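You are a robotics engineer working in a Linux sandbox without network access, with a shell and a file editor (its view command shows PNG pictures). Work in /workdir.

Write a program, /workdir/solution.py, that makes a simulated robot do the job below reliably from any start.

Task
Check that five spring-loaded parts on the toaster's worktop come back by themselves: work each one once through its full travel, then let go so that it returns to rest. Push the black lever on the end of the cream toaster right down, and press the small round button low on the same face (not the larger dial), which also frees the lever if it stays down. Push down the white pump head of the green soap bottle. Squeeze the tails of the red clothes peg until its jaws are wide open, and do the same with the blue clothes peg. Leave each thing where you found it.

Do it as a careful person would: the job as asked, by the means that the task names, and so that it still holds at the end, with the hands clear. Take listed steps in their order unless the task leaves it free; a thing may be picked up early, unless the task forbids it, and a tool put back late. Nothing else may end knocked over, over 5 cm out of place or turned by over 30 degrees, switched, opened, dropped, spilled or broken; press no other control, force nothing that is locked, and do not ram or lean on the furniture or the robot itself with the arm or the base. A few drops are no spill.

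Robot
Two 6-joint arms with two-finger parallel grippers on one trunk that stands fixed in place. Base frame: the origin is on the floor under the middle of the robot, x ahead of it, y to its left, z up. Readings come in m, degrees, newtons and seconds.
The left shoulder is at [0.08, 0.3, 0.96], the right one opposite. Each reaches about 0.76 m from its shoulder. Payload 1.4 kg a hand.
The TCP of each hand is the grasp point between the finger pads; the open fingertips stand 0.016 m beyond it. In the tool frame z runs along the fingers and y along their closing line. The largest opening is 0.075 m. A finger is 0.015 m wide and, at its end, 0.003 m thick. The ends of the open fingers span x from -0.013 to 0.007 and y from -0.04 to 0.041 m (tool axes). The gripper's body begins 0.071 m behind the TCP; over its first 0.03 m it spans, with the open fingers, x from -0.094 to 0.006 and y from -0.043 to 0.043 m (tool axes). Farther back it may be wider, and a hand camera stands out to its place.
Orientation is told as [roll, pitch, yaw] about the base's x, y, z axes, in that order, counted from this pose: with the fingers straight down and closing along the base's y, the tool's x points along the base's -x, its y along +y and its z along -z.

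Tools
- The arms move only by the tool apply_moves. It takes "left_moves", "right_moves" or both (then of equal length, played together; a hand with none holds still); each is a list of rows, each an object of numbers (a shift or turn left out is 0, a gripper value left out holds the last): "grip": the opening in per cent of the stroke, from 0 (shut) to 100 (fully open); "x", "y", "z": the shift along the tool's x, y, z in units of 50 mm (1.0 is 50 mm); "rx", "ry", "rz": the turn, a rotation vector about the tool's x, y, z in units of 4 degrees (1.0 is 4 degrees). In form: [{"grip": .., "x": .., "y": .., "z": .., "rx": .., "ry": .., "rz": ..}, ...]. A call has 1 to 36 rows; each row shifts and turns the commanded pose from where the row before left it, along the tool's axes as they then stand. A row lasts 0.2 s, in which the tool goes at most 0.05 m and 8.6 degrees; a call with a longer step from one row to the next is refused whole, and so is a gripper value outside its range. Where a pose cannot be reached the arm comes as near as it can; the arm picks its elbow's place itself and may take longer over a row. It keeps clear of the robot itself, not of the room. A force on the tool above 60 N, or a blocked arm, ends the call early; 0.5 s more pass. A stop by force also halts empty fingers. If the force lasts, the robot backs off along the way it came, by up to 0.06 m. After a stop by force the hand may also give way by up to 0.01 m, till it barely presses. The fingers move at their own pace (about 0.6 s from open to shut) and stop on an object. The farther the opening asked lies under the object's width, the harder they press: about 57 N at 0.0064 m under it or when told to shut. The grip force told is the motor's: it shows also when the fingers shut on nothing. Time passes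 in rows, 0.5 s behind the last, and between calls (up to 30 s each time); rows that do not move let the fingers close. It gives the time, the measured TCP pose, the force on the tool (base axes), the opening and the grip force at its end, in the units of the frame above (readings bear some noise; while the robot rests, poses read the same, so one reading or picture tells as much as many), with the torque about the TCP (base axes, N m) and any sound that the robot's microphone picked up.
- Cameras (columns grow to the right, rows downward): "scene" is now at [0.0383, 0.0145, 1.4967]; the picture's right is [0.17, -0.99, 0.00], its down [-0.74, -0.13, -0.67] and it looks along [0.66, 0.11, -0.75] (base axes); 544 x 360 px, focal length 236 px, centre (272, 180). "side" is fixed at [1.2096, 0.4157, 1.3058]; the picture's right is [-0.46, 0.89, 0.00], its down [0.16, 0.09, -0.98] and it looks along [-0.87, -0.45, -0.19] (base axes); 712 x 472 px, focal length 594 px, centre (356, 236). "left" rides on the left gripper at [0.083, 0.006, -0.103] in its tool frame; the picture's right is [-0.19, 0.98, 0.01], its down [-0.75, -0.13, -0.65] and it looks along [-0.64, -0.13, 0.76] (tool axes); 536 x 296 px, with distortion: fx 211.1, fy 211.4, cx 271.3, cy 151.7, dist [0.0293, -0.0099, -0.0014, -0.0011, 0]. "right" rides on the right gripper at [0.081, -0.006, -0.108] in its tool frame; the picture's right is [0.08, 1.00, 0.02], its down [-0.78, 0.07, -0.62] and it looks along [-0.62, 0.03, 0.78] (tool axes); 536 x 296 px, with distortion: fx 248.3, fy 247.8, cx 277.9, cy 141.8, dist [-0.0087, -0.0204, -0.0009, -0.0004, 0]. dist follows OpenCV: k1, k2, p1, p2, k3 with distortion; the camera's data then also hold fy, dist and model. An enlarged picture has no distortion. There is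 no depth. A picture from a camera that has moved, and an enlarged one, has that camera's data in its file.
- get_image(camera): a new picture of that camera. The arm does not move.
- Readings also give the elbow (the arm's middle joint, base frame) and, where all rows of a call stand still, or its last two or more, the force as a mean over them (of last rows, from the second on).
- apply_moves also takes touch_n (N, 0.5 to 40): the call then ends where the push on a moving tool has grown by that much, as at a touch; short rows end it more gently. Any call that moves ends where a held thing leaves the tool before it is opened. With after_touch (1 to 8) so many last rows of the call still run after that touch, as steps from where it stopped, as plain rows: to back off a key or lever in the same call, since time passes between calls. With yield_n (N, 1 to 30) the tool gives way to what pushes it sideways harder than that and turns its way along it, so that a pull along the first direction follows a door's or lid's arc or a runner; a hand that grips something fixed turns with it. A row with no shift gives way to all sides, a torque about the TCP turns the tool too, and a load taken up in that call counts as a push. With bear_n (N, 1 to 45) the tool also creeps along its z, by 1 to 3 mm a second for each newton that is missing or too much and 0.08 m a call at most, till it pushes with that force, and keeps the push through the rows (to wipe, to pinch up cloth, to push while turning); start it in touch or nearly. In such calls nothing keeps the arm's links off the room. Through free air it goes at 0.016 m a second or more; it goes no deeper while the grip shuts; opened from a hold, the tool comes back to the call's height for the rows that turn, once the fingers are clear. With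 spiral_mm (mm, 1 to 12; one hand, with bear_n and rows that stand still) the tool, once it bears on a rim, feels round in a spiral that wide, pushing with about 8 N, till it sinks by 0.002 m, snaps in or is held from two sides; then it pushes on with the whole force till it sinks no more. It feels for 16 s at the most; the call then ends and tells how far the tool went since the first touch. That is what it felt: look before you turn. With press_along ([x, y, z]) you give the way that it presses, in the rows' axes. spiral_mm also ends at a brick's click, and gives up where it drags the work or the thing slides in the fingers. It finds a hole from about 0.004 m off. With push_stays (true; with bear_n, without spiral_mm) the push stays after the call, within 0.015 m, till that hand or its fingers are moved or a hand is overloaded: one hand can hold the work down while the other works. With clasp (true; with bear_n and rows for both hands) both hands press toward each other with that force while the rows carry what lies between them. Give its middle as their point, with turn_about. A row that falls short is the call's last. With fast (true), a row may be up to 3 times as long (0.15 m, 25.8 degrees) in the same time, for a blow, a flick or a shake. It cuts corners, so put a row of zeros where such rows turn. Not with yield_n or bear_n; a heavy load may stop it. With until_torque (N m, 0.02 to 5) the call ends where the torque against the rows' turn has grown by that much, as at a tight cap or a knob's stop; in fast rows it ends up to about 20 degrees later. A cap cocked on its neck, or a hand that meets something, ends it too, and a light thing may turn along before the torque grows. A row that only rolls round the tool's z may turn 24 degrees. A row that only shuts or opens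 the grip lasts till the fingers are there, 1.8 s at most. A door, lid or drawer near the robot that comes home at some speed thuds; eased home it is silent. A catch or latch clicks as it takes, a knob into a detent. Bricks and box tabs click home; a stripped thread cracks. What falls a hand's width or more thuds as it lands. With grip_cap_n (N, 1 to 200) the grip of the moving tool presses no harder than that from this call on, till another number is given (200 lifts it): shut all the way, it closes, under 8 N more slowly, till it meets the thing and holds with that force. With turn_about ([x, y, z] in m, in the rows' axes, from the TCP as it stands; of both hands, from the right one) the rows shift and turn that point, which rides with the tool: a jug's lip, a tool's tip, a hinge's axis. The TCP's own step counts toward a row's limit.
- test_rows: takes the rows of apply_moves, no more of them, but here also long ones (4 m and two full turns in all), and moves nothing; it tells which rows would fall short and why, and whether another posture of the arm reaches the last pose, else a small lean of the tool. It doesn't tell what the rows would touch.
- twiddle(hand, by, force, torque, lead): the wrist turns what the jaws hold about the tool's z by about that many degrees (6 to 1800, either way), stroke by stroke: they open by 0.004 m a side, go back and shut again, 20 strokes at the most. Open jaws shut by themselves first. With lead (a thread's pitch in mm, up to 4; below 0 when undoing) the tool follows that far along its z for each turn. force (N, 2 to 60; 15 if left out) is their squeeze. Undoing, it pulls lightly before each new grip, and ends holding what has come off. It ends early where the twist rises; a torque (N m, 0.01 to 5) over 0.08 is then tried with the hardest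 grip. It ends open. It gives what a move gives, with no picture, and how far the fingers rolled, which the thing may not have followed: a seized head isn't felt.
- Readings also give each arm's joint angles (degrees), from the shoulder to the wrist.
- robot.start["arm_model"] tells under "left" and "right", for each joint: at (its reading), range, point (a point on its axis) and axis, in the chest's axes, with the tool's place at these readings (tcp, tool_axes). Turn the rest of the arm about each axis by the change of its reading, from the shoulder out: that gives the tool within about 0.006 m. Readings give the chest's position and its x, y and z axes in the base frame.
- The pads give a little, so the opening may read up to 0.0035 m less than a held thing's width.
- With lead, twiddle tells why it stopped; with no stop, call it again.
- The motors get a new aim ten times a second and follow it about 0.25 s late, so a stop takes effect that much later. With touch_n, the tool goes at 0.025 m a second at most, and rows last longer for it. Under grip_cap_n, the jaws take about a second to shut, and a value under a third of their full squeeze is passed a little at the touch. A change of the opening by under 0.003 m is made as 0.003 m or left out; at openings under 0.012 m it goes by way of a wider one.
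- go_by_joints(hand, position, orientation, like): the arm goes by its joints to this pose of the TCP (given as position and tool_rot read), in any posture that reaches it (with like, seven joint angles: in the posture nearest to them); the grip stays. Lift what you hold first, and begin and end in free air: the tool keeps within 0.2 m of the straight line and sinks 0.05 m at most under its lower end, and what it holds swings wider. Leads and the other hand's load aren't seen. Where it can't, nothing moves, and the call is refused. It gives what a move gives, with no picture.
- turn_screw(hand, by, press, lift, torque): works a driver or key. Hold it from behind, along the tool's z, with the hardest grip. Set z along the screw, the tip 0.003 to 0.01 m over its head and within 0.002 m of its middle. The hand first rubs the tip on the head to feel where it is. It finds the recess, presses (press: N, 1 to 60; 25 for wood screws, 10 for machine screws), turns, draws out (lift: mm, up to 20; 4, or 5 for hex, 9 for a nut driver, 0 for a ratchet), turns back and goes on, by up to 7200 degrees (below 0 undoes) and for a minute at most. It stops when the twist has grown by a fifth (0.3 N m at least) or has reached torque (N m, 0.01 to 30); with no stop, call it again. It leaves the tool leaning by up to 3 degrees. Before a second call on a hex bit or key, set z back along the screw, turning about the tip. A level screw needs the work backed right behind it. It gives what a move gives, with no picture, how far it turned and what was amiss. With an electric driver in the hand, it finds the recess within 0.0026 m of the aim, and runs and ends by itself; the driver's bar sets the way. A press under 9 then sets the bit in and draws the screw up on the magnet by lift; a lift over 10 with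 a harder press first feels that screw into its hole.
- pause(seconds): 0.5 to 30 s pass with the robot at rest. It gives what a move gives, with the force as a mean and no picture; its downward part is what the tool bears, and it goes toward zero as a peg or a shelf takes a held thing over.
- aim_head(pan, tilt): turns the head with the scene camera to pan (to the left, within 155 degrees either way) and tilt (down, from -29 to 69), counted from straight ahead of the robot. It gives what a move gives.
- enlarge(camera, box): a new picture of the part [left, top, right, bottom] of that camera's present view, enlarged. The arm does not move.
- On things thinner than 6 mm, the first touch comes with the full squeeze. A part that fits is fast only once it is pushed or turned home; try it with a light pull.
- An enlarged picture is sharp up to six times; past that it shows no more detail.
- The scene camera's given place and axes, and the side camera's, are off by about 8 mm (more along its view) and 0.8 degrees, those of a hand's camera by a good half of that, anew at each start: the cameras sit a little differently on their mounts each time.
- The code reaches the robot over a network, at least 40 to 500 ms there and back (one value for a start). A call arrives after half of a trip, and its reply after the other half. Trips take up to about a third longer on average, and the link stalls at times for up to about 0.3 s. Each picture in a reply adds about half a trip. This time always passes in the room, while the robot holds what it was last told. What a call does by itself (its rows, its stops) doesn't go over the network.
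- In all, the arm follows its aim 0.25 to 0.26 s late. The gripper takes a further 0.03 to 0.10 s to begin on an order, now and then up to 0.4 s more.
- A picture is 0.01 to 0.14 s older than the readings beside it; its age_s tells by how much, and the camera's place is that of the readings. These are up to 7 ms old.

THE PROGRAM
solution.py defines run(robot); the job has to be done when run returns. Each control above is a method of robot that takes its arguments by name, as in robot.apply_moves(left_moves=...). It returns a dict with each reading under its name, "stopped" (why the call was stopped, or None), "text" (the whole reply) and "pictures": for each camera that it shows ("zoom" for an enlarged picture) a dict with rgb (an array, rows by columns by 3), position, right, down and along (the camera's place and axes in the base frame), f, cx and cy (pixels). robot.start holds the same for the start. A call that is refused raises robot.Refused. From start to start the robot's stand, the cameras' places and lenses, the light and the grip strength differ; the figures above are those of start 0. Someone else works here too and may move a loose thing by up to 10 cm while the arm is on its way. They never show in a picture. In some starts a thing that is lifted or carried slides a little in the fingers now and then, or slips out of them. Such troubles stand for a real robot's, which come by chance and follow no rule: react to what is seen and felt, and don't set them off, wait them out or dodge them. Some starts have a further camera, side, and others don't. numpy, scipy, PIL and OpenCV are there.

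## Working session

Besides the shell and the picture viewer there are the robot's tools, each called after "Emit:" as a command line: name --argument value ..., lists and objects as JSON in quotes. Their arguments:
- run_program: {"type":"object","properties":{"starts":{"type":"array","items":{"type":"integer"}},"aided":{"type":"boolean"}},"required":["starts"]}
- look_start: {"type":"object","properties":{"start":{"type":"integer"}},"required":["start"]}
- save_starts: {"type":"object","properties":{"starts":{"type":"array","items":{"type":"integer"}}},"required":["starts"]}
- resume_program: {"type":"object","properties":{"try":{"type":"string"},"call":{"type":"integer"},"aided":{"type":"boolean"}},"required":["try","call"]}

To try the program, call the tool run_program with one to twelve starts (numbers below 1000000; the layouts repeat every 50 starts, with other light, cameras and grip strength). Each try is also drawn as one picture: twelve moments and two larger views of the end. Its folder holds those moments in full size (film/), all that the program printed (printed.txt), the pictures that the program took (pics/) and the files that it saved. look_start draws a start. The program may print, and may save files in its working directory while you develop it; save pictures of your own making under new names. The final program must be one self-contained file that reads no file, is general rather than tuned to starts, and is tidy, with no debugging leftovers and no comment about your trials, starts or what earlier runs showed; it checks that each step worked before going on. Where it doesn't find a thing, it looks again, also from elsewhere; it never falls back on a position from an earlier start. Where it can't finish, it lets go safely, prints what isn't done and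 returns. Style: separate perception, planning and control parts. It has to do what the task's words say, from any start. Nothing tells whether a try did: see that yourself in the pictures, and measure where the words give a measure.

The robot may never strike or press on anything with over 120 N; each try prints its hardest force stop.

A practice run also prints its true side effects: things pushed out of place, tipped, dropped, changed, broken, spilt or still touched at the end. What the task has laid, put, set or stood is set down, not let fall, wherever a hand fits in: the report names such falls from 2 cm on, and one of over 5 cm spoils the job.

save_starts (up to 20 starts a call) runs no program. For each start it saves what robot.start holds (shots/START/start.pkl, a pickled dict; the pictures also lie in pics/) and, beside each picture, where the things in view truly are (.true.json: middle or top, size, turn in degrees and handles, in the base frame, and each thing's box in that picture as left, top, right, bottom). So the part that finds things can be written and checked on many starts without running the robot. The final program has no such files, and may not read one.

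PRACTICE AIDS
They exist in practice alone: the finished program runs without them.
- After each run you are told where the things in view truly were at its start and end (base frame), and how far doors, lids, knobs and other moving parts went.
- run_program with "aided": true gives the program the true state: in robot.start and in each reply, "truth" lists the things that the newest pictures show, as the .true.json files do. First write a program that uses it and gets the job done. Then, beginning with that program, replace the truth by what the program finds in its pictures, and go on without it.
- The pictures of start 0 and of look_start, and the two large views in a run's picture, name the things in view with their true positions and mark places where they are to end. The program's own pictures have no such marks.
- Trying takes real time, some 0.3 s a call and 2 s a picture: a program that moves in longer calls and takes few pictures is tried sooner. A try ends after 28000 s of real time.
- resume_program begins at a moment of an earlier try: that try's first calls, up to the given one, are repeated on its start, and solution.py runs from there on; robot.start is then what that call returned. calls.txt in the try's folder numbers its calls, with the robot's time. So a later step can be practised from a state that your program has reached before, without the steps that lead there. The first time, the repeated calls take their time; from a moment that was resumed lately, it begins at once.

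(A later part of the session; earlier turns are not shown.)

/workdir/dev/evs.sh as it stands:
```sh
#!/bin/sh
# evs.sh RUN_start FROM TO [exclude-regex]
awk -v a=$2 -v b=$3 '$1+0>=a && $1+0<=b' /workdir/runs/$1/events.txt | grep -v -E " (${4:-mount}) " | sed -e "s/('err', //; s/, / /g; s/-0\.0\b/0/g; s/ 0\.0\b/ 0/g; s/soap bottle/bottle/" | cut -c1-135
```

Emit:
run_program --starts '[80,81,82,83,84,85,86,87,88,89,90,91]' --aided true

```text
start 80: the program ran to its end; ended at 291 s after 175 calls; force stops 0; side effects: none; picture: runs/072_start80/film.png
truly, at the start (base frame, m): toaster lever middle [0.65, -0.14, 1.03], slid to -0.0 (shut 0.0, open 0.076); toaster cancel button middle [0.587, -0.049, 0.942], slid to -0.0 (shut 0.0, open 0.002); washing-up liquid pump head middle [0.511, 0.187, 1.068], slid to -0.0 (shut 0.0, open 0.016); seventh clothes peg jaw middle [0.533, 0.093, 0.909], turned to -0.0 degrees (shut 0.0, open 16.0); ninth clothes peg jaw middle [0.414, -0.065, 0.909], turned to -0.0 degrees (shut 0.0, open 16.0); washing-up liquid pump middle [0.529, 0.188, 0.972], turned -87.0 degrees; clothes peg middle [0.423, -0.067, 0.909], turned -8.0 degrees; clothes peg middle [0.542, 0.097, 0.909], turned 32.0 degrees; toaster browning dial middle [0.546, -0.093, 0.942], turned to 100.0 degrees (shut 0.0, open 250.0); toaster middle [0.674, -0.16, 0.999], turned -130.0 degrees; saucepan middle [0.747, 0.375, 0.953], turned -148.0 degrees; baking cupboard right door middle [0.396, 0.098, 0.503], turned to 0.0 degrees (shut 0.0, open 100.0)
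truly, at the end (base frame, m): toaster lever middle [0.65, -0.14, 1.03], slid to -0.0 (shut 0.0, open 0.076); toaster cancel button middle [0.587, -0.049, 0.942], slid to -0.0 (shut 0.0, open 0.002); washing-up liquid pump head middle [0.511, 0.187, 1.068], slid to -0.0 (shut 0.0, open 0.016); seventh clothes peg jaw middle [0.53, 0.091, 0.909], turned to -0.0 degrees (shut 0.0, open 16.0); ninth clothes peg jaw middle [0.416, -0.066, 0.909], turned to -0.0 degrees (shut 0.0, open 16.0); washing-up liquid pump middle [0.529, 0.188, 0.972], turned -87.0 degrees; clothes peg middle [0.426, -0.068, 0.909], turned -6.0 degrees; toaster browning dial middle [0.546, -0.093, 0.942], turned to 100.0 degrees (shut 0.0, open 250.0); clothes peg middle [0.538, 0.096, 0.909], turned 43.0 degrees; toaster middle [0.674, -0.16, 0.999], turned -130.0 degrees
truly, parts that move: toaster lever slides from 0 (shut) to 76 (open) mm: -0 at the start, -0 to 76 on the way, -0 at the end; toaster cancel button slides from 0 (shut) to 2 (open) mm: -0 at the start, -0 to 2 on the way, -0 at the end; washing-up liquid pump head slides from 0 (shut) to 16 (open) mm: -0 at the start, -0 to 16 on the way, -0 at the end; seventh clothes peg jaw turns from 0 (shut) to 16 (open) degrees: -0 at the start, -0 to 16 on the way, -0 at the end; ninth clothes peg jaw turns from 0 (shut) to 16 (open) degrees: -0 at the start, -0 to 16 on the way, -0 at the end; toaster browning dial turns from 0 (shut) to 250 (open) degrees: 100 at the start, 100 to 100 on the way, 100 at the end; baking cupboard right door turns from 0 (shut) to 100 (open) degrees: 0 at the start, 0 to 0 on the way, 0 at the end; kettle switch turns from 0 (shut) to 14 (open) degrees: 0 at the start, 0 to 0 on the way, 0 at the end

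start 81: the program ran to its end; ended at 253 s after 166 calls; force stops 0; side effects: none; picture: runs/072_start81/film.png
truly, at the start (base frame, m): toaster lever middle [0.654, -0.116, 1.033], slid to -0.0 (shut 0.0, open 0.076); toaster cancel button middle [0.59, -0.028, 0.944], slid to -0.0 (shut 0.0, open 0.002); washing-up liquid pump head middle [0.499, 0.215, 1.07], slid to -0.0 (shut 0.0, open 0.016); seventh clothes peg jaw middle [0.453, 0.115, 0.912], turned to -0.0 degrees (shut 0.0, open 16.0); ninth clothes peg jaw middle [0.442, -0.001, 0.912], turned to -0.0 degrees (shut 0.0, open 16.0); washing-up liquid pump middle [0.503, 0.233, 0.974], turned -12.0 degrees; clothes peg middle [0.463, 0.116, 0.912], turned 12.0 degrees; toaster browning dial middle [0.55, -0.073, 0.944], turned to 100.0 degrees (shut 0.0, open 250.0); clothes peg middle [0.443, 0.009, 0.912], turned 88.0 degrees; toaster middle [0.679, -0.136, 1.001], turned -128.0 degrees; baking cupboard right door middle [0.394, 0.114, 0.505], turned to 0.0 degrees (shut 0.0, open 100.0)
truly, at the end (base frame, m): toaster lever middle [0.654, -0.116, 1.033], slid to -0.0 (shut 0.0, open 0.076); toaster cancel button middle [0.59, -0.028, 0.944], slid to -0.0 (shut 0.0, open 0.002); washing-up liquid pump head middle [0.499, 0.215, 1.07], slid to -0.0 (shut 0.0, open 0.016); seventh clothes peg jaw middle [0.451, 0.116, 0.912], turned to -0.0 degrees (shut 0.0, open 16.0); ninth clothes peg jaw middle [0.443, -0.002, 0.912], turned to -0.0 degrees (shut 0.0, open 16.0); washing-up liquid pump middle [0.503, 0.233, 0.974], turned -12.0 degrees; clothes peg middle [0.46, 0.117, 0.912], turned 11.0 degrees; toaster browning dial middle [0.55, -0.073, 0.944], turned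 to 100.0 degrees (shut 0.0, open 250.0); clothes peg middle [0.445, 0.008, 0.912], turned 88.0 degrees; toaster middle [0.679, -0.136, 1.001], turned -128.0 degrees; saucepan middle [0.741, 0.327, 0.955], turned -124.0 degrees; saucepan lid middle [0.787, 0.396, 1.022], turned -124.0 degrees
truly, parts that move: toaster lever slides from 0 (shut) to 76 (open) mm: -0 at the start, -0 to 75.9 on the way, -0 at the end; toaster cancel button slides from 0 (shut) to 2 (open) mm: -0 at the start, -0 to 2 on the way, -0 at the end; washing-up liquid pump head slides from 0 (shut) to 16 (open) mm: -0 at the start, -0 to 16 on the way, -0 at the end; seventh clothes peg jaw turns from 0 (shut) to 16 (open) degrees: -0 at the start, -0 to 16 on the way, -0 at the end; ninth clothes peg jaw turns from 0 (shut) to 16 (open) degrees: -0 at the start, -0 to 16 on the way, -0 at the end; toaster browning dial turns from 0 (shut) to 250 (open) degrees: 100 at the start, 100 to 100 on the way, 100 at the end; baking cupboard right door turns from 0 (shut) to 100 (open) degrees: 0 at the start, 0 to 0 on the way, 0 at the end; hood isolator switch turns from 0 (shut) to 50 (open) degrees: 0 at the start, 0 to 0 on the way, 0 at the end

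start 82: the program ran to its end; ended at 287 s after 166 calls; force stops 0; side effects: none; picture: runs/072_start82/film.png
truly, at the start (base frame, m): toaster lever middle [0.64, -0.243, 1.028], slid to -0.0 (shut 0.0, open 0.076); washing-up liquid pump head middle [0.535, 0.094, 1.066], slid to -0.0 (shut 0.0, open 0.016); seventh clothes peg jaw middle [0.554, 0.001, 0.907], turned to -0.0 degrees (shut 0.0, open 16.0); ninth clothes peg jaw middle [0.461, -0.097, 0.907], turned to -0.0 degrees (shut 0.0, open 16.0); clothes peg middle [0.469, -0.094, 0.907], turned 29.0 degrees; washing-up liquid pump middle [0.552, 0.099, 0.969], turned -74.0 degrees; toaster browning dial middle [0.545, -0.181, 0.94], turned to 100.0 degrees (shut 0.0, open 250.0); clothes peg middle [0.559, 0.008, 0.907], turned 64.0 degrees; toaster middle [0.661, -0.266, 0.997], turned -138.0 degrees; saucepan middle [0.736, 0.205, 0.951], turned -179.0 degrees; saucepan lid middle [0.819, 0.206, 1.017], turned -179.0 degrees
truly, at the end (base frame, m): toaster lever middle [0.64, -0.243, 1.028], slid to -0.0 (shut 0.0, open 0.076); toaster cancel button middle [0.592, -0.144, 0.94], slid to -0.0 (shut 0.0, open 0.002); washing-up liquid pump head middle [0.535, 0.094, 1.066], slid to -0.0 (shut 0.0, open 0.016); seventh clothes peg jaw middle [0.552, -0.002, 0.907], turned to -0.0 degrees (shut 0.0, open 16.0); ninth clothes peg jaw middle [0.457, -0.1, 0.907], turned to -0.0 degrees (shut 0.0, open 16.0); toaster browning dial middle [0.545, -0.181, 0.94], turned to 100.0 degrees (shut 0.0, open 250.0); clothes peg middle [0.465, -0.096, 0.907], turned 29.0 degrees; toaster middle [0.661, -0.266, 0.997], turned -138.0 degrees; washing-up liquid pump middle [0.552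, 0.099, 0.969], turned -74.0 degrees; clothes peg middle [0.557, 0.005, 0.907], turned 63.0 degrees
truly, parts that move: toaster lever slides from 0 (shut) to 76 (open) mm: -0 at the start, -0 to 75.8 on the way, -0 at the end; washing-up liquid pump head slides from 0 (shut) to 16 (open) mm: -0 at the start, -0 to 16 on the way, -0 at the end; seventh clothes peg jaw turns from 0 (shut) to 16 (open) degrees: -0 at the start, -0 to 16 on the way, -0 at the end; ninth clothes peg jaw turns from 0 (shut) to 16 (open) degrees: -0 at the start, -0 to 16 on the way, -0 at the end; toaster browning dial turns from 0 (shut) to 250 (open) degrees: 100 at the start, 100 to 100 on the way, 100 at the end; fridge isolator switch turns from 0 (shut) to 50 (open) degrees: 0 at the start, 0 to 0 on the way, 0 at the end; oven isolator switch turns from 0 (shut) to 50 (open) degrees: 0 at the start, 0 to 0 on the way, 0 at the end; dishwasher isolator switch turns from 0 (shut) to 50 (open) degrees: 0 at the start, 0 to 0 on the way, 0 at the end

start 83: the program ran to its end; ended at 244 s after 172 calls; force stops 0; side effects: none; picture: runs/072_start83/film.png
truly, at the start (base frame, m): toaster lever middle [0.663, -0.162, 1.036], slid to -0.0 (shut 0.0, open 0.076); toaster cancel button middle [0.599, -0.072, 0.948], slid to -0.0 (shut 0.0, open 0.002); washing-up liquid pump head middle [0.598, 0.131, 1.074], slid to -0.0 (shut 0.0, open 0.016); seventh clothes peg jaw middle [0.471, 0.076, 0.915], turned to -0.0 degrees (shut 0.0, open 16.0); ninth clothes peg jaw middle [0.386, -0.091, 0.915], turned to -0.0 degrees (shut 0.0, open 16.0); clothes peg middle [0.386, -0.082, 0.915], turned 100.0 degrees; clothes peg middle [0.476, 0.083, 0.915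], turned 58.0 degrees; toaster browning dial middle [0.559, -0.117, 0.948], turned to 100.0 degrees (shut 0.0, open 250.0); washing-up liquid pump middle [0.61, 0.145, 0.977], turned -40.0 degrees; toaster middle [0.687, -0.181, 1.005], turned -129.0 degrees; saucepan middle [0.72, 0.291, 0.959], turned 172.0 degrees; saucepan lid middle [0.803, 0.28, 1.025], turned 172.0 degrees; baking cupboard right door middle [0.405, 0.072, 0.509], turned to 0.0 degrees (shut 0.0, open 100.0)
truly, at the end (base frame, m): toaster lever middle [0.663, -0.162, 1.036], slid to -0.0 (shut 0.0, open 0.076); toaster cancel button middle [0.599, -0.072, 0.948], slid to -0.0 (shut 0.0, open 0.002); washing-up liquid pump head middle [0.598, 0.131, 1.074], slid to -0.0 (shut 0.0, open 0.016); seventh clothes peg jaw middle [0.471, 0.074, 0.915], turned to -0.0 degrees (shut 0.0, open 16.0); ninth clothes peg jaw middle [0.385, -0.089, 0.915], turned to -0.0 degrees (shut 0.0, open 16.0); clothes peg middle [0.384, -0.08, 0.915], turned 101.0 degrees; clothes peg middle [0.476, 0.081, 0.915], turned 58.0 degrees; toaster browning dial middle [0.559, -0.117, 0.948], turned to 100.0 degrees (shut 0.0, open 250.0); washing-up liquid pump middle [0.61, 0.145, 0.977], turned -40.0 degrees; toaster middle [0.687, -0.181, 1.005], turned -129.0 degrees; hood isolator switch middle [0.738, -0.402, 1.206], turned to 0.0 degrees (shut 0.0, open 50.0); fridge isolator switch middle [0.763, -0.371, 1.206], turned to 0.0 degrees (shut 0.0, open 50.0)
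truly, parts that move: toaster lever slides from 0 (shut) to 76 (open) mm: -0 at the start, -0 to 76 on the way, -0 at the end; toaster cancel button slides from 0 (shut) to 2 (open) mm: -0 at the start, -0 to 2 on the way, -0 at the end; washing-up liquid pump head slides from 0 (shut) to 16 (open) mm: -0 at the start, -0 to 16 on the way, -0 at the end; seventh clothes peg jaw turns from 0 (shut) to 16 (open) degrees: -0 at the start, -0 to 16 on the way, -0 at the end; ninth clothes peg jaw turns from 0 (shut) to 16 (open) degrees: -0 at the start, -0 to 16 on the way, -0 at the end; toaster browning dial turns from 0 (shut) to 250 (open) degrees: 100 at the start, 100 to 100 on the way, 100 at the end; baking cupboard right door turns from 0 (shut) to 100 (open) degrees: 0 at the start, 0 to 0 on the way, 0 at the end; hood isolator switch turns from 0 (shut) to 50 (open) degrees: 0 at the start, 0 to 0 on the way, 0 at the end

start 84: the program ran to its end; ended at 262 s after 165 calls; force stops 0; side effects: none; picture: runs/072_start84/film.png
truly, at the start (base frame, m): toaster lever middle [0.658, -0.193, 1.028], slid to -0.0 (shut 0.0, open 0.076); toaster cancel button middle [0.601, -0.099, 0.94], slid to -0.0 (shut 0.0, open 0.002); washing-up liquid pump head middle [0.572, 0.196, 1.066], slid to -0.0 (shut 0.0, open 0.016); seventh clothes peg jaw middle [0.572, 0.014, 0.907], turned to -0.0 degrees (shut 0.0, open 16.0); ninth clothes peg jaw middle [0.437, -0.099, 0.907], turned to -0.0 degrees (shut 0.0, open 16.0); clothes peg middle [0.442, -0.091, 0.907], turned 67.0 degrees; washing-up liquid pump middle [0.589, 0.202, 0.97], turned -71.0 degrees; toaster browning dial middle [0.557, -0.14, 0.94], turned to 100.0 degrees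 (shut 0.0, open 250.0); toaster middle [0.68, -0.214, 0.997], turned -133.0 degrees; clothes peg middle [0.581, 0.019, 0.907], turned 34.0 degrees; saucepan middle [0.757, 0.253, 0.951], turned -100.0 degrees; saucepan lid middle [0.773, 0.335, 1.017], turned -100.0 degrees
truly, at the end (base frame, m): toaster lever middle [0.658, -0.193, 1.028], slid to -0.0 (shut 0.0, open 0.076); toaster cancel button middle [0.601, -0.099, 0.94], slid to -0.0 (shut 0.0, open 0.002); washing-up liquid pump head middle [0.572, 0.197, 1.066], slid to -0.0 (shut 0.0, open 0.016); seventh clothes peg jaw middle [0.573, 0.014, 0.907], turned to -0.0 degrees (shut 0.0, open 16.0); ninth clothes peg jaw middle [0.435, -0.103, 0.907], turned to -0.0 degrees (shut 0.0, open 16.0); washing-up liquid pump middle [0.589, 0.202, 0.97], turned -72.0 degrees; clothes peg middle [0.439, -0.095, 0.907], turned 68.0 degrees; toaster browning dial middle [0.557, -0.14, 0.94], turned to 100.0 degrees (shut 0.0, open 250.0); toaster middle [0.68, -0.214, 0.997], turned -133.0 degrees; hood isolator switch middle [0.715, -0.438, 1.198], turned to 0.0 degrees (shut 0.0, open 50.0); fridge isolator switch middle [0.742, -0.409, 1.198], turned to 0.0 degrees (shut 0.0, open 50.0); clothes peg middle [0.581, 0.019, 0.907], turned 36.0 degrees; saucepan lid middle [0.773, 0.335, 1.017], turned -100.0 degrees; oven isolator switch middle [0.769, -0.38, 1.198], turned to 0.0 degrees (shut 0.0, open 50.0); saucepan middle [0.757, 0.253, 0.951], turned -100.0 degrees
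truly, parts that move: toaster lever slides from 0 (shut) to 76 (open) mm: -0 at the start, -0 to 76 on the way, -0 at the end; toaster cancel button slides from 0 (shut) to 2 (open) mm: -0 at the start, -0 to 2 on the way, -0 at the end; washing-up liquid pump head slides from 0 (shut) to 16 (open) mm: -0 at the start, -0 to 16 on the way, -0 at the end; seventh clothes peg jaw turns from 0 (shut) to 16 (open) degrees: -0 at the start, -0 to 16 on the way, -0 at the end; ninth clothes peg jaw turns from 0 (shut) to 16 (open) degrees: -0 at the start, -0 to 16 on the way, -0 at the end; toaster browning dial turns from 0 (shut) to 250 (open) degrees: 100 at the start, 100 to 100 on the way, 100 at the end; hood isolator switch turns from 0 (shut) to 50 (open) degrees: 0 at the start, 0 to 0 on the way, 0 at the end; fridge isolator switch turns from 0 (shut) to 50 (open) degrees: 0 at the start, 0 to 0 on the way, 0 at the end

start 85: the program ran to its end; ended at 228 s after 161 calls; force stops 0; side effects: none; picture: runs/072_start85/film.png
truly, at the start (base frame, m): toaster lever middle [0.682, -0.167, 1.033], slid to -0.0 (shut 0.0, open 0.076); washing-up liquid pump head middle [0.518, 0.162, 1.071], slid to -0.0 (shut 0.0, open 0.016); seventh clothes peg jaw middle [0.526, 0.02, 0.912], turned to -0.0 degrees (shut 0.0, open 16.0); ninth clothes peg jaw middle [0.476, -0.092, 0.912], turned to -0.0 degrees (shut 0.0, open 16.0); washing-up liquid pump middle [0.535, 0.169, 0.974], turned -68.0 degrees; clothes peg middle [0.48, -0.083, 0.912], turned 75.0 degrees; toaster browning dial middle [0.581, -0.116, 0.945], turned to 100.0 degrees (shut 0.0, open 250.0); clothes peg middle [0.532, 0.028, 0.912], turned 61.0 degrees; toaster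 middle [0.705, -0.188, 1.002], turned -132.0 degrees; baking cupboard right door middle [0.438, 0.081, 0.506], turned to 0.0 degrees (shut 0.0, open 100.0)
truly, at the end (base frame, m): toaster lever middle [0.682, -0.167, 1.033], slid to -0.0 (shut 0.0, open 0.076); toaster cancel button middle [0.624, -0.074, 0.945], slid to -0.0 (shut 0.0, open 0.002); washing-up liquid pump head middle [0.518, 0.162, 1.071], slid to -0.0 (shut 0.0, open 0.016); seventh clothes peg jaw middle [0.525, 0.02, 0.912], turned to -0.0 degrees (shut 0.0, open 16.0); ninth clothes peg jaw middle [0.477, -0.092, 0.912], turned to -0.0 degrees (shut 0.0, open 16.0); washing-up liquid pump middle [0.535, 0.169, 0.974], turned -68.0 degrees; clothes peg middle [0.48, -0.083, 0.912], turned 75.0 degrees; toaster browning dial middle [0.581, -0.116, 0.945], turned to 100.0 degrees (shut 0.0, open 250.0); clothes peg middle [0.531, 0.028, 0.912], turned 62.0 degrees; toaster middle [0.705, -0.188, 1.002], turned -132.0 degrees; hood isolator switch middle [0.744, -0.411, 1.203], turned to 0.0 degrees (shut 0.0, open 50.0); fridge isolator switch middle [0.771, -0.381, 1.203], turned to 0.0 degrees (shut 0.0, open 50.0)
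truly, parts that move: toaster lever slides from 0 (shut) to 76 (open) mm: -0 at the start, -0 to 76 on the way, -0 at the end; washing-up liquid pump head slides from 0 (shut) to 16 (open) mm: -0 at the start, -0 to 16 on the way, -0 at the end; seventh clothes peg jaw turns from 0 (shut) to 16 (open) degrees: -0 at the start, -0 to 16 on the way, -0 at the end; ninth clothes peg jaw turns from 0 (shut) to 16 (open) degrees: -0 at the start, -0 to 16 on the way, -0 at the end; toaster browning dial turns from 0 (shut) to 250 (open) degrees: 100 at the start, 100 to 100 on the way, 100 at the end; baking cupboard right door turns from 0 (shut) to 100 (open) degrees: 0 at the start, 0 to 0 on the way, 0 at the end; hood isolator switch turns from 0 (shut) to 50 (open) degrees: 0 at the start, 0 to 0 on the way, 0 at the end; fridge isolator switch turns from 0 (shut) to 50 (open) degrees: 0 at the start, 0 to 0 on the way, 0 at the end

start 86: the program ran to its end; ended at 278 s after 181 calls; force stops 0; side effects: none; picture: runs/072_start86/film.png
truly, at the start (base frame, m): toaster lever middle [0.665, -0.184, 1.031], slid to -0.0 (shut 0.0, open 0.076); toaster cancel button middle [0.608, -0.09, 0.943], slid to -0.0 (shut 0.0, open 0.002); washing-up liquid pump head middle [0.576, 0.128, 1.069], slid to -0.0 (shut 0.0, open 0.016); seventh clothes peg jaw middle [0.487, 0.062, 0.91], turned to -0.0 degrees (shut 0.0, open 16.0); ninth clothes peg jaw middle [0.419, -0.05, 0.91], turned to -0.0 degrees (shut 0.0, open 16.0); toaster browning dial middle [0.564, -0.131, 0.943], turned to 100.0 degrees (shut 0.0, open 250.0); clothes peg middle [0.496, 0.064, 0.91], turned 22.0 degrees; clothes peg middle [0.421, -0.041, 0.91], turned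 86.0 degrees; washing-up liquid pump middle [0.594, 0.126, 0.972], turned -96.0 degrees; toaster middle [0.687, -0.205, 1.0], turned -133.0 degrees; saucepan middle [0.732, 0.235, 0.954], turned -105.0 degrees; saucepan lid middle [0.754, 0.316, 1.02], turned -105.0 degrees; baking cupboard right door middle [0.426, 0.07, 0.504], turned to 0.0 degrees (shut 0.0, open 100.0)
truly, at the end (base frame, m): toaster lever middle [0.666, -0.185, 1.031], slid to -0.0 (shut 0.0, open 0.076); toaster cancel button middle [0.611, -0.09, 0.943], slid to -0.0 (shut 0.0, open 0.002); washing-up liquid pump head middle [0.576, 0.128, 1.069], slid to -0.0 (shut 0.0, open 0.016); seventh clothes peg jaw middle [0.485, 0.061, 0.91], turned to -0.0 degrees (shut 0.0, open 16.0); ninth clothes peg jaw middle [0.419, -0.047, 0.91], turned to -0.0 degrees (shut 0.0, open 16.0); toaster browning dial middle [0.567, -0.131, 0.943], turned to 100.0 degrees (shut 0.0, open 250.0); washing-up liquid pump middle [0.594, 0.126, 0.972], turned -96.0 degrees; clothes peg middle [0.421, -0.038, 0.91], turned 86.0 degrees; clothes peg middle [0.493, 0.063, 0.91], turned 22.0 degrees; toaster middle [0.689, -0.206, 1.0], turned -134.0 degrees; hood isolator switch middle [0.721, -0.429, 1.201], turned to 0.0 degrees (shut 0.0, open 50.0); saucepan lid middle [0.754, 0.316, 1.02], turned -105.0 degrees; fridge isolator switch middle [0.749, -0.4, 1.201], turned to 0.0 degrees (shut 0.0, open 50.0); saucepan middle [0.732, 0.235, 0.954], turned -105.0 degrees; oven isolator switch middle [0.776, -0.371, 1.201], turned to 0.0 degrees (shut 0.0, open 50.0)
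truly, parts that move: toaster lever slides from 0 (shut) to 76 (open) mm: -0 at the start, -0 to 76 on the way, -0 at the end; toaster cancel button slides from 0 (shut) to 2 (open) mm: -0 at the start, -0 to 2 on the way, -0 at the end; washing-up liquid pump head slides from 0 (shut) to 16 (open) mm: -0 at the start, -0 to 16 on the way, -0 at the end; seventh clothes peg jaw turns from 0 (shut) to 16 (open) degrees: -0 at the start, -0 to 16 on the way, -0 at the end; ninth clothes peg jaw turns from 0 (shut) to 16 (open) degrees: -0 at the start, -0 to 16 on the way, -0 at the end; toaster browning dial turns from 0 (shut) to 250 (open) degrees: 100 at the start, 100 to 100 on the way, 100 at the end; baking cupboard right door turns from 0 (shut) to 100 (open) degrees: 0 at the start, 0 to 0 on the way, 0 at the end; hood isolator switch turns from 0 (shut) to 50 (open) degrees: 0 at the start, 0 to 0 on the way, 0 at the end

start 87: the program ran to its end; ended at 256 s after 160 calls; force stops 0; side effects: none; picture: runs/072_start87/film.png
truly, at the start (base frame, m): toaster lever middle [0.662, -0.186, 1.03], slid to -0.0 (shut 0.0, open 0.076); toaster cancel button middle [0.601, -0.094, 0.941], slid to -0.0 (shut 0.0, open 0.002); washing-up liquid pump head middle [0.54, 0.155, 1.067], slid to -0.0 (shut 0.0, open 0.016); seventh clothes peg jaw middle [0.479, 0.055, 0.908], turned to -0.0 degrees (shut 0.0, open 16.0); ninth clothes peg jaw middle [0.439, -0.014, 0.908], turned to -0.0 degrees (shut 0.0, open 16.0); washing-up liquid pump middle [0.541, 0.173, 0.971], turned -6.0 degrees; toaster browning dial middle [0.559, -0.137, 0.941], turned to 100.0 degrees (shut 0.0, open 250.0); clothes peg middle [0.483, 0.062, 0.908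], turned 69.0 degrees; clothes peg middle [0.447, -0.014, 0.908], turned 8.0 degrees; toaster middle [0.685, -0.206, 0.998], turned -131.0 degrees; saucepan middle [0.75, 0.257, 0.952], turned -115.0 degrees; saucepan lid middle [0.785, 0.332, 1.019], turned -115.0 degrees
truly, at the end (base frame, m): toaster lever middle [0.662, -0.186, 1.03], slid to -0.0 (shut 0.0, open 0.076); toaster cancel button middle [0.601, -0.094, 0.941], slid to -0.0 (shut 0.0, open 0.002); washing-up liquid pump head middle [0.539, 0.155, 1.067], slid to -0.0 (shut 0.0, open 0.016); seventh clothes peg jaw middle [0.48, 0.055, 0.908], turned to -0.0 degrees (shut 0.0, open 16.0); ninth clothes peg jaw middle [0.438, -0.014, 0.908], turned to -0.0 degrees (shut 0.0, open 16.0); washing-up liquid pump middle [0.541, 0.173, 0.971], turned -6.0 degrees; toaster browning dial middle [0.559, -0.137, 0.941], turned to 100.0 degrees (shut 0.0, open 250.0); clothes peg middle [0.484, 0.062, 0.908], turned 70.0 degrees; toaster middle [0.685, -0.206, 0.998], turned -131.0 degrees; clothes peg middle [0.446, -0.014, 0.908], turned 8.0 degrees; hood isolator switch middle [0.728, -0.428, 1.199], turned to 0.0 degrees (shut 0.0, open 50.0); fridge isolator switch middle [0.755, -0.398, 1.199], turned to 0.0 degrees (shut 0.0, open 50.0); saucepan lid middle [0.785, 0.332, 1.019], turned -115.0 degrees; saucepan middle [0.75, 0.257, 0.952], turned -115.0 degrees
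truly, parts that move: toaster lever slides from 0 (shut) to 76 (open) mm: -0 at the start, -0 to 76 on the way, -0 at the end; toaster cancel button slides from 0 (shut) to 2 (open) mm: -0 at the start, -0 to 2 on the way, -0 at the end; washing-up liquid pump head slides from 0 (shut) to 16 (open) mm: -0 at the start, -0 to 16 on the way, -0 at the end; seventh clothes peg jaw turns from 0 (shut) to 16 (open) degrees: -0 at the start, -0 to 16 on the way, -0 at the end; ninth clothes peg jaw turns from 0 (shut) to 16 (open) degrees: -0 at the start, -0 to 16 on the way, -0 at the end; toaster browning dial turns from 0 (shut) to 250 (open) degrees: 100 at the start, 100 to 100 on the way, 100 at the end; kettle switch turns from 0 (shut) to 14 (open) degrees: 0 at the start, 0 to 0 on the way, 0 at the end; dishwasher isolator switch turns from 0 (shut) to 50 (open) degrees: 0 at the start, 0 to 0 on the way, 0 at the end

start 88: the program ran to its end; ended at 296 s after 191 calls; force stops 0; side effects: none; picture: runs/072_start88/film.png
truly, at the start (base frame, m): toaster lever middle [0.647, -0.181, 1.032], slid to -0.0 (shut 0.0, open 0.076); toaster cancel button middle [0.592, -0.086, 0.943], slid to -0.0 (shut 0.0, open 0.002); washing-up liquid pump head middle [0.621, 0.154, 1.069], slid to -0.0 (shut 0.0, open 0.016); seventh clothes peg jaw middle [0.538, 0.04, 0.91], turned to -0.0 degrees (shut 0.0, open 16.0); ninth clothes peg jaw middle [0.448, -0.09, 0.91], turned to -0.0 degrees (shut 0.0, open 16.0); clothes peg middle [0.452, -0.082, 0.91], turned 66.0 degrees; toaster browning dial middle [0.548, -0.126, 0.943], turned to 100.0 degrees (shut 0.0, open 250.0); washing-up liquid pump middle [0.637, 0.163, 0.973], turned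 -60.0 degrees; clothes peg middle [0.538, 0.048, 0.91], turned 99.0 degrees; toaster middle [0.669, -0.203, 1.0], turned -134.0 degrees; saucepan middle [0.757, 0.255, 0.954], turned -87.0 degrees; saucepan lid middle [0.754, 0.339, 1.021], turned -87.0 degrees; baking cupboard right door middle [0.413, 0.076, 0.504], turned to 0.0 degrees (shut 0.0, open 100.0)
truly, at the end (base frame, m): toaster lever middle [0.647, -0.181, 1.032], slid to -0.0 (shut 0.0, open 0.076); toaster cancel button middle [0.592, -0.086, 0.943], slid to -0.0 (shut 0.0, open 0.002); washing-up liquid pump head middle [0.621, 0.154, 1.069], slid to -0.0 (shut 0.0, open 0.016); seventh clothes peg jaw middle [0.535, 0.043, 0.91], turned to -0.0 degrees (shut 0.0, open 16.0); ninth clothes peg jaw middle [0.448, -0.089, 0.91], turned to -0.0 degrees (shut 0.0, open 16.0); toaster browning dial middle [0.548, -0.126, 0.943], turned to 100.0 degrees (shut 0.0, open 250.0); clothes peg middle [0.453, -0.082, 0.91], turned 65.0 degrees; washing-up liquid pump middle [0.637, 0.163, 0.973], turned -61.0 degrees; toaster middle [0.669, -0.203, 1.0], turned -134.0 degrees; hood isolator switch middle [0.7, -0.427, 1.201], turned to 0.0 degrees (shut 0.0, open 50.0); clothes peg middle [0.535, 0.051, 0.91], turned 100.0 degrees; fridge isolator switch middle [0.728, -0.399, 1.201], turned to 0.0 degrees (shut 0.0, open 50.0); saucepan lid middle [0.754, 0.339, 1.021], turned -87.0 degrees; oven isolator switch middle [0.755, -0.37, 1.201], turned to 0.0 degrees (shut 0.0, open 50.0); saucepan middle [0.757, 0.255, 0.954], turned -87.0 degrees
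truly, parts that move: toaster lever slides from 0 (shut) to 76 (open) mm: -0 at the start, -0 to 76 on the way, -0 at the end; toaster cancel button slides from 0 (shut) to 2 (open) mm: -0 at the start, -0 to 2 on the way, -0 at the end; washing-up liquid pump head slides from 0 (shut) to 16 (open) mm: -0 at the start, -0 to 16 on the way, -0 at the end; seventh clothes peg jaw turns from 0 (shut) to 16 (open) degrees: -0 at the start, -0 to 16 on the way, -0 at the end; ninth clothes peg jaw turns from 0 (shut) to 16 (open) degrees: -0 at the start, -0 to 16 on the way, -0 at the end; toaster browning dial turns from 0 (shut) to 250 (open) degrees: 100 at the start, 100 to 100 on the way, 100 at the end; baking cupboard right door turns from 0 (shut) to 100 (open) degrees: 0 at the start, 0 to 0 on the way, 0 at the end; hood isolator switch turns from 0 (shut) to 50 (open) degrees: 0 at the start, 0 to 0 on the way, 0 at the end

start 89: the program ran to its end; ended at 435 s after 246 calls; force stops 0; side effects: spilled 6 ml or g; clothes peg was pushed out of place; picture: runs/072_start89/film.png
truly, at the start (base frame, m): toaster lever middle [0.647, -0.146, 1.041], slid to -0.0 (shut 0.0, open 0.076); washing-up liquid pump head middle [0.511, 0.194, 1.079], slid to -0.0 (shut 0.0, open 0.016); seventh clothes peg jaw middle [0.478, 0.132, 0.92], turned to -0.0 degrees (shut 0.0, open 16.0); ninth clothes peg jaw middle [0.448, -0.003, 0.92], turned to -0.0 degrees (shut 0.0, open 16.0); washing-up liquid pump middle [0.522, 0.208, 0.982], turned -39.0 degrees; clothes peg middle [0.478, 0.141, 0.92], turned 98.0 degrees; toaster browning dial middle [0.543, -0.1, 0.953], turned to 100.0 degrees (shut 0.0, open 250.0); clothes peg middle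 [0.457, -0.003, 0.92], turned 10.0 degrees; toaster middle [0.671, -0.166, 1.01], turned -130.0 degrees; saucepan middle [0.706, 0.403, 0.964], turned -142.0 degrees; saucepan lid middle [0.771, 0.454, 1.03], turned -142.0 degrees; baking cupboard right door middle [0.393, 0.091, 0.514], turned to 0.0 degrees (shut 0.0, open 100.0)
truly, at the end (base frame, m): toaster lever middle [0.647, -0.146, 1.041], slid to -0.0 (shut 0.0, open 0.076); toaster cancel button middle [0.584, -0.056, 0.953], slid to -0.0 (shut 0.0, open 0.002); washing-up liquid pump head middle [0.511, 0.193, 1.079], slid to -0.0 (shut 0.0, open 0.016); seventh clothes peg jaw middle [0.491, 0.139, 0.92], turned to -0.0 degrees (shut 0.0, open 16.0); ninth clothes peg jaw middle [0.447, -0.004, 0.92], turned to -0.0 degrees (shut 0.0, open 16.0); washing-up liquid pump middle [0.522, 0.207, 0.982], turned -39.0 degrees; clothes peg middle [0.483, 0.143, 0.92], turned 165.0 degrees; toaster browning dial middle [0.543, -0.1, 0.953], turned to 100.0 degrees (shut 0.0, open 250.0); toaster middle [0.671, -0.166, 1.01], turned -130.0 degrees; clothes peg middle [0.455, -0.004, 0.92], turned 10.0 degrees; saucepan middle [0.706, 0.403, 0.964], turned -142.0 degrees; saucepan lid middle [0.771, 0.454, 1.03], turned -142.0 degrees
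truly, parts that move: toaster lever slides from 0 (shut) to 76 (open) mm: -0 at the start, -0 to 76 on the way, -0 at the end; washing-up liquid pump head slides from 0 (shut) to 16 (open) mm: -0 at the start, -0 to 16 on the way, -0 at the end; seventh clothes peg jaw turns from 0 (shut) to 16 (open) degrees: -0 at the start, -0 to 16 on the way, -0 at the end; ninth clothes peg jaw turns from 0 (shut) to 16 (open) degrees: -0 at the start, -0 to 16 on the way, -0 at the end; toaster browning dial turns from 0 (shut) to 250 (open) degrees: 100 at the start, 100 to 100 on the way, 100 at the end; baking cupboard right door turns from 0 (shut) to 100 (open) degrees: 0 at the start, 0 to 0 on the way, 0 at the end; toaster cancel button slides from 0 (shut) to 2 (open) mm: -0 at the start, -0 to 2 on the way, -0 at the end; kettle switch turns from 0 (shut) to 14 (open) degrees: 0 at the start, 0 to 0 on the way, 0 at the end

start 90: the program ran to its end; ended at 224 s after 160 calls; force stops 0; side effects: none; picture: runs/072_start90/film.png
truly, at the start (base frame, m): toaster lever middle [0.659, -0.121, 1.044], slid to -0.0 (shut 0.0, open 0.076); washing-up liquid pump head middle [0.578, 0.159, 1.082], slid to -0.0 (shut 0.0, open 0.016); seventh clothes peg jaw middle [0.459, 0.112, 0.923], turned to -0.0 degrees (shut 0.0, open 16.0); ninth clothes peg jaw middle [0.472, 0.034, 0.923], turned to -0.0 degrees (shut 0.0, open 16.0); clothes peg middle [0.464, 0.119, 0.923], turned 68.0 degrees; washing-up liquid pump middle [0.591, 0.172, 0.986], turned -44.0 degrees; clothes peg middle [0.476, 0.041, 0.923], turned 63.0 degrees; toaster browning dial middle [0.554, -0.077, 0.956], turned to 100.0 degrees (shut 0.0, open 250.0); toaster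 middle [0.683, -0.14, 1.013], turned -128.0 degrees; saucepan middle [0.743, 0.325, 0.967], turned -95.0 degrees; saucepan lid middle [0.751, 0.408, 1.033], turned -95.0 degrees; baking cupboard right door middle [0.399, 0.11, 0.517], turned to 0.0 degrees (shut 0.0, open 100.0)
truly, at the end (base frame, m): toaster lever middle [0.659, -0.121, 1.044], slid to -0.0 (shut 0.0, open 0.076); toaster cancel button middle [0.594, -0.032, 0.956], slid to -0.0 (shut 0.0, open 0.002); washing-up liquid pump head middle [0.578, 0.159, 1.082], slid to -0.0 (shut 0.0, open 0.016); seventh clothes peg jaw middle [0.459, 0.112, 0.923], turned to -0.0 degrees (shut 0.0, open 16.0); ninth clothes peg jaw middle [0.471, 0.035, 0.923], turned to -0.0 degrees (shut 0.0, open 16.0); clothes peg middle [0.463, 0.12, 0.923], turned 69.0 degrees; washing-up liquid pump middle [0.591, 0.172, 0.986], turned -44.0 degrees; clothes peg middle [0.476, 0.042, 0.923], turned 64.0 degrees; toaster browning dial middle [0.554, -0.077, 0.956], turned to 100.0 degrees (shut 0.0, open 250.0); toaster middle [0.683, -0.14, 1.013], turned -128.0 degrees; saucepan lid middle [0.751, 0.408, 1.033], turned -95.0 degrees; saucepan middle [0.743, 0.325, 0.967], turned -95.0 degrees
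truly, parts that move: toaster lever slides from 0 (shut) to 76 (open) mm: -0 at the start, -0 to 76 on the way, -0 at the end; washing-up liquid pump head slides from 0 (shut) to 16 (open) mm: -0 at the start, -0 to 16 on the way, -0 at the end; seventh clothes peg jaw turns from 0 (shut) to 16 (open) degrees: -0 at the start, -0 to 16 on the way, -0 at the end; ninth clothes peg jaw turns from 0 (shut) to 16 (open) degrees: -0 at the start, -0 to 16 on the way, -0 at the end; toaster browning dial turns from 0 (shut) to 250 (open) degrees: 100 at the start, 100 to 100 on the way, 100 at the end; baking cupboard right door turns from 0 (shut) to 100 (open) degrees: 0 at the start, 0 to 0 on the way, 0 at the end; toaster cancel button slides from 0 (shut) to 2 (open) mm: -0 at the start, -0 to 2 on the way, -0 at the end; kettle switch turns from 0 (shut) to 14 (open) degrees: 0 at the start, 0 to 0 on the way, 0 at the end

start 91: the program ran to its end; ended at 312 s after 191 calls; force stops 0; side effects: spilled 3 ml or g; picture: runs/072_start91/film.png
truly, at the start (base frame, m): toaster lever middle [0.648, -0.265, 1.029], slid to -0.0 (shut 0.0, open 0.076); toaster cancel button middle [0.601, -0.165, 0.941], slid to -0.0 (shut 0.0, open 0.002); washing-up liquid pump head middle [0.572, 0.069, 1.067], slid to -0.0 (shut 0.0, open 0.016); seventh clothes peg jaw middle [0.51, 0.027, 0.908], turned to -0.0 degrees (shut 0.0, open 16.0); ninth clothes peg jaw middle [0.415, -0.121, 0.908], turned to -0.0 degrees (shut 0.0, open 16.0); clothes peg middle [0.424, -0.124, 0.908], turned -13.0 degrees; toaster browning dial middle [0.553, -0.202, 0.941], turned to 100.0 degrees (shut 0.0, open 250.0); clothes peg middle [0.515, 0.035, 0.908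], turned 66.0 degrees; washing-up liquid pump middle [0.589, 0.075, 0.97], turned -73.0 degrees; toaster middle [0.669, -0.288, 0.998], turned -139.0 degrees; saucepan middle [0.746, 0.175, 0.952], turned -176.0 degrees
truly, at the end (base frame, m): toaster lever middle [0.648, -0.265, 1.029], slid to -0.0 (shut 0.0, open 0.076); toaster cancel button middle [0.601, -0.165, 0.941], slid to -0.0 (shut 0.0, open 0.002); washing-up liquid pump head middle [0.572, 0.069, 1.067], slid to -0.0 (shut 0.0, open 0.016); seventh clothes peg jaw middle [0.514, 0.032, 0.908], turned to -0.0 degrees (shut 0.0, open 16.0); ninth clothes peg jaw middle [0.417, -0.122, 0.908], turned to -0.0 degrees (shut 0.0, open 16.0); toaster browning dial middle [0.554, -0.202, 0.941], turned to 100.0 degrees (shut 0.0, open 250.0); clothes peg middle [0.426, -0.125, 0.908], turned -12.0 degrees; toaster middle [0.669, -0.288, 0.998], turned -139.0 degrees; washing-up liquid pump middle [0.589, 0.075, 0.97], turned -73.0 degrees; clothes peg middle [0.519, 0.04, 0.908], turned 65.0 degrees; hood isolator switch middle [0.681, -0.514, 1.199], turned to 0.0 degrees (shut 0.0, open 50.0); fridge isolator switch middle [0.711, -0.488, 1.199], turned to 0.0 degrees (shut 0.0, open 50.0); oven isolator switch middle [0.741, -0.462, 1.199], turned to 0.0 degrees (shut 0.0, open 50.0)
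truly, parts that move: toaster lever slides from 0 (shut) to 76 (open) mm: -0 at the start, -0 to 76 on the way, -0 at the end; toaster cancel button slides from 0 (shut) to 2 (open) mm: -0 at the start, -0 to 2 on the way, -0 at the end; washing-up liquid pump head slides from 0 (shut) to 16 (open) mm: -0 at the start, -0 to 16 on the way, -0 at the end; seventh clothes peg jaw turns from 0 (shut) to 16 (open) degrees: -0 at the start, -0 to 16 on the way, -0 at the end; ninth clothes peg jaw turns from 0 (shut) to 16 (open) degrees: -0 at the start, -0 to 16 on the way, -0 at the end; toaster browning dial turns from 0 (shut) to 250 (open) degrees: 100 at the start, 100 to 100 on the way, 100 at the end; hood isolator switch turns from 0 (shut) to 50 (open) degrees: 0 at the start, 0 to 0 on the way, 0 at the end; fridge isolator switch turns from 0 (shut) to 50 (open) degrees: 0 at the start, 0 to 0 on the way, 0 at the end
```

```bash
cd /workdir; grep -H PRINT runs/072_*/events.txt | grep -v "All five" | cut -c6-170; grep -n "DID press_button" runs/072_start89/events.txt; sh dev/evs.sh 072_start89 95 220 'mount|head toaster|head blue|head soap|go'
```

```text
072_start80/events.txt:137 PRINT blue peg: the blue peg is not where it was seen
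072_start89/events.txt:104 PRINT soap pump: a move ended early: stopped in row 5 (left hand): the arm was blocked (hand on something outside); the commanded pose is 
072_start89/events.txt:163 PRINT red peg: it does not lie as it was found
072_start89/events.txt:168 PRINT red peg: no hand gets at the red peg
072_start89/events.txt:173 PRINT red peg: no hand gets at the red peg
072_start89/events.txt:184 PRINT red peg: the red peg is not where it was seen
072_start89/events.txt:210 PRINT red peg: the red peg is not where it was seen
072_start89/events.txt:246 PRINT Not done: red peg
71: 77 DID press_button toaster [('r', 7.5, 0.0, [5.3, -0.8, -1.2])] [-0.0, 0.002, -0.0, -0.0, -0.0]
 95 look bottle [0.79] [14.3 -2.4 -7.0 1.7 0 0]) off [0.4 -0.6 0.2 -0.1 0.9 -4.9] rel [0.3 -0.1 22.4] trav 0
 97 look bottle [0.67] [11.3 -2.9 -5.2 1.8 0 0]) off [0.3 -0.4 0.2 -0.7 -0.4 -4.3] rel [0.8 -0.5 6.3] trav 0
 98 bear 0 rel [0.3 -0.5 0.9] F [4.5 0.3 -1.1] [0 0 0 0 0] [0 0 0 0]
 99 bear stroke left 38.0 rel [-3.5 0.6 -28.9] F [-5.1 -0.8 39.8] [0 0 0.016 0 0] [0 0 0 0]
100 look bottle [0.67] [13.7 -4.2 -3.8 1.8 0 15.4]) off [0.5 -1.2 -2.2 2.4 -2.0 -6.7] rel [0.2 -2.8 -16.5] trav 0.0154
101 bear 42.0 rel [0.7 -2.1 -16.9] F [-7.8 0.8 42.0] [0 0 0.016 0 0] [0 0 0 1]
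102 look bottle [0.61] [10.6 -3.1 -1.7 1.0 0 17.1]) off [0.6 -1.0 -2.2 1.4 -2.6 -7.2] rel [0.5 0.9 -18.7] trav 0.0171
103 HEARD/STOP None stopped in row 5 (left hand): the arm was blocked (hand on something outside); the commanded pose is now the measur
104 bear 44.0 rel [3.1 -2.2 8.2] F [4.8 1.1 1.3] [0 0 0 0 0] [0 -1 0 0]
104 DID lean_home  [('l' 0 0 [3.1 -2.2 8.2])] [0 0 0 0 0]
104 PRINT soap pump: a move ended early: stopped in row 5 (left hand): the arm was blocked (hand on something outside); the commanded p
112 head red peg [0.98 0.98 0.47 0.41] [-7.5 0.2 -4.9 -0.6 -1.7 0])
113 plan bottle 7.7 [-64 86 -90] tipover -86 askew -2
113 plan bottle 42.3 [16 90 -90] tipover -90 askew 0
114 grip left 0 45.3 rel None [0 0 0 0 0] None
116 look bottle [0.95] [9.8 -1.4 -2.7 -1.0 0 0]) off [0.1 -0.7 0.3 -1.8 -0.7 -5.3] rel [23.3 -68.6 46.0] trav 0
118 look bottle [0.76] [8.9 -2.0 -3.4 -0.9 0 0]) off [0.1 -0.7 0.3 -1.4 -1.3 -4.3] rel [0.2 -1.7 26.7] trav 0
120 look bottle [0.68] [7.9 -3.4 -3.1 -0.7 0 0]) off [0.1 -0.6 0.3 -1.6 -2.1 -3.8] rel [-0.9 -1.7 7.5] trav 0
121 bear 0 rel [0.1 0.3 2.9] F [1.6 0.8 0.2] [0 0 0 0 0] [0 -1 0 0]
122 bear stroke left 38.0 rel [-4.2 1.5 -27.4] F [-1.2 0.9 40.7] [0 0 0.016 0 0] [0 -1 0 0]
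123 look bottle [0.58] [6.6 -2.2 -0.1 -0.7 0 17.0]) off [0.3 -1.4 -1.7 0.9 -3.7 -6.4] rel [-0.4 2.6 -18.1] trav 0.017
124 bear 42.0 rel [-2.8 1.5 -18.2] F [3.9 -0.4 40.5] [0 0 0.016 0 0] [0 -1 0 0]
125 look bottle [0.69] [4.1 0.2 1.9 -0.6 0 17.5]) off [0.4 -1.3 -1.8 -0.2 -4.5 -6.5] rel [-0.6 4.5 -19.0] trav 0.0175
126 bear 43.0 rel [-0.5 4.2 -18.9] F [2.2 -2.2 39.7] [0 0 0.016 0 0] [0 -1 0 0]
127 look bottle [0.73] [2.8 -0.5 3.1 -0.5 0 17.2]) off [0.4 -1.2 -1.8 -0.9 -5.3 -6.2] rel [-0.4 3.6 -18.6] trav 0.0172
127 DID lean_home  [('l' 43.0 0 [-0.4 3.6 -18.6])] [0 0 0.016 0 0]
128 bear stroke left 0 rel [1.4 0.2 5.1] F [0.3 -1.8 -2.8] [0 0 0 0 0] [0 -1 0 0]
135 rest bottle True [0.88 0.51]
139 head red peg [0.98 0.98 0.48 0.42] [-7.5 0.2 -4.9 -0.6 -2.6 0])
140 plan red peg 10.5 [16 41 18] tipover 12 askew 5
140 plan red peg 13.9 [26 43 24] tipover 16 askew 0
141 grip left 0.037 0.2 rel None [0 0 0 0 0] None
143 look red peg [1.0] [8.6 -1.4 2.5 0.6 -2.6 0]) off [0.5 -0.4 0.4 -3.4 1.0 -1.8] rel [-64.5 -45.6 67.3] trav 0
145 look red peg [0.95] [12.1 -2.0 3.7 0.8 -2.6 0]) off [0.5 -0.5 0.4 -4.1 1.0 -1.8] rel [1.6 -3.0 34.2] trav 0
147 look red peg [0.97] [11.0 -2.9 4.0 0.8 -2.6 0]) off [0.5 -0.5 0.3 -4.4 0.9 -1.6] rel [0.3 0.1 13.2] trav 0
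148 bear 0 rel [-0.9 -0.4 9.0] F [0.8 0.6 0.9] [0 0 0 0 0] [0 0 0 0]
149 bear 0 rel [-0.5 0.7 5.0] F [0.5 -0.2 1.4] [0 0 0 0 0] [0 0 0 0]
150 bear 0 rel [-0.3 -0.5 1.3] F [-0.4 0.3 2.0] [0 0 0 0 0] [0 0 0 0]
151 bear 0 rel [-0.4 -0.3 -1.5] F [0.2 -1.1 3.6] [0 0 0 0 0] [0 0 0 0]
152 bear 0 rel [-0.1 -0.6 -1.4] F [1.3 -1.9 5.0] [0 0 0 0 0] [0 0 0 0]
153 bear 2.5 rel [0.1 0.1 -1.0] F [-2.0 0.9 3.2] [0 0 0 0 0] [0 0 0 0]
154 grip left 0.0269 0.1 rel [-1.4 -0.1 -2.4] [0 0 0 0 0] [0 0 0 0]
155 HEARD/STOP thud None
155 grip left 0.0088 59.7 rel [-2.0 1.7 -3.5] [0 0 0 16.0 0] [0 5 1 -16]
156 grip slide rel [-2.3 2.4 -2.5] tipover 18 askew 0 [0 0 0 16.0 0] [-1 6 2 -9]
157 grip left 0.0367 0 rel [-2.1 10.4 1.1] [0 0 0 0 0] [10 4 0 67]
163 head red peg [0.99 1.0 0.55 0.53] [-7.6 -0.2 -4.9 -0.1 0.4 0])
163 DID squeeze red peg [] [0 0 0 0 0]
163 PRINT red peg: it does not lie as it was found
167 head red peg [0.99 1.0 0.55 0.53] [-7.6 -0.2 -4.9 -0.1 0.4 0])
168 DID squeeze red peg [] [0 0 0 0 0]
168 PRINT red peg: no hand gets at the red peg
172 head red peg [0.99 1.0 0.54 0.54] [-7.6 -0.2 -5.0 -0.1 0.4 0])
173 DID squeeze red peg [] [0 0 0 0 0]
173 PRINT red peg: no hand gets at the red peg
177 head red peg [0.99 1.0 0.55 0.52] [-7.6 -0.2 -4.9 -0.1 0.4 0])
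178 plan red peg 28.8 [-19 20 101] tipover 20 askew -14
179 grip left 0.037 0 rel None [0 0 0 0 0] None
181 look red peg [0.99] [4.6 2.8 -6.1 0.4 0.4 0]) off [0.6 -0.7 0.1 -1.6 0.2 -2.1] rel [-70.5 48.7 101.0] trav 0
184 look red peg [0.35] [4.6 2.8 -6.1 0.4 0.4 0]) off [0.6 -0.7 0.1 -1.6 0.2 -2.1] rel [-1.3 -0.6 32.5] trav 0
184 look red peg [0.27] [4.6 2.8 -6.1 0.4 0.4 0]) off [0.6 -0.7 0.1 -1.6 0.2 -2.1] rel [-1.3 -0.6 32.5] trav 0
184 DID squeeze red peg [('l' 0 0.037 [-1.3 -0.6 32.5])] [0 0 0 0 0]
184 PRINT red peg: the red peg is not where it was seen
191 head red peg [0.99 1.0 0.55 0.52] [-7.6 -0.2 -4.9 -0.1 0.4 0])
192 plan red peg 30.1 [-8 21 111] tipover 20 askew -14
193 grip left 0.037 0.1 rel None [0 0 0 0 0] None
195 look red peg [0.99] [2.0 2.3 -5.9 0.3 0.4 0]) off [0.6 -0.8 -0.1 -1.0 -0.2 -2.0] rel [-69.3 43.5 105.9] trav 0
198 look red peg [0.67] [-2.0 1.5 -9.1 0.7 0.4 0]) off [0.6 -0.8 -0.1 0.6 1.0 -3.5] rel [6.4 -0.6 34.9] trav 0
198 look red peg [0.6] [-2.0 1.5 -9.1 0.7 0.4 0]) off [0.6 -0.8 -0.1 0.6 1.0 -3.5] rel [6.4 -0.6 34.9] trav 0
200 look red peg [0.61] [0.6 -0.6 -9.0 0.4 0.4 0]) off [0.5 -0.9 -0.1 0.6 1.6 -3.0] rel [3.9 1.4 18.2] trav 0
202 look red peg [0.62] [2.3 0.1 -9.0 0.4 0.4 0]) off [0.6 -1.0 -0.2 0.3 2.2 -3.2] rel [1.9 2.6 17.2] trav 0
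204 look red peg [0.61] [4.6 1.6 -8.7 0.5 0.4 0]) off [0.7 -1.1 -0.1 0.1 2.9 -3.6] rel [1.2 3.1 16.7] trav 0
207 look red peg [0.69] [9.6 8.2 -9.1 0.3 0.4 0]) off [1.0 -1.3 -0.2 -0.3 7.1 -5.3] rel [3.0 2.4 22.6] trav 0
207 look red peg [0.59] [9.6 8.2 -9.1 0.3 0.4 0]) off [1.0 -1.3 -0.2 -0.3 7.1 -5.3] rel [3.0 2.4 22.6] trav 0
210 look red peg [0.42] [9.6 8.2 -9.1 0.3 0.4 0]) off [1.0 -1.3 -0.2 -0.3 7.1 -5.3] rel [2.9 1.4 21.4] trav 0
210 look red peg [0.44] [9.6 8.2 -9.1 0.3 0.4 0]) off [1.0 -1.3 -0.2 -0.3 7.1 -5.3] rel [2.9 1.4 21.4] trav 0
210 DID squeeze red peg [('l' 0 0.037 [2.9 1.4 21.4])] [0 0 0 0 0]
210 PRINT red peg: the red peg is not where it was seen
217 head red peg [1.0 1.0 0.56 0.51] [-7.5 -0.2 -5.0 0 -0.2 0])
218 plan blue peg 1.2 [-71 24 10] tipover 4 askew 0
218 plan blue peg 1.7 [77 16 -14] tipover -4 askew -10
219 grip left 0.037 0 rel None [0 0 0 0 0] None
```

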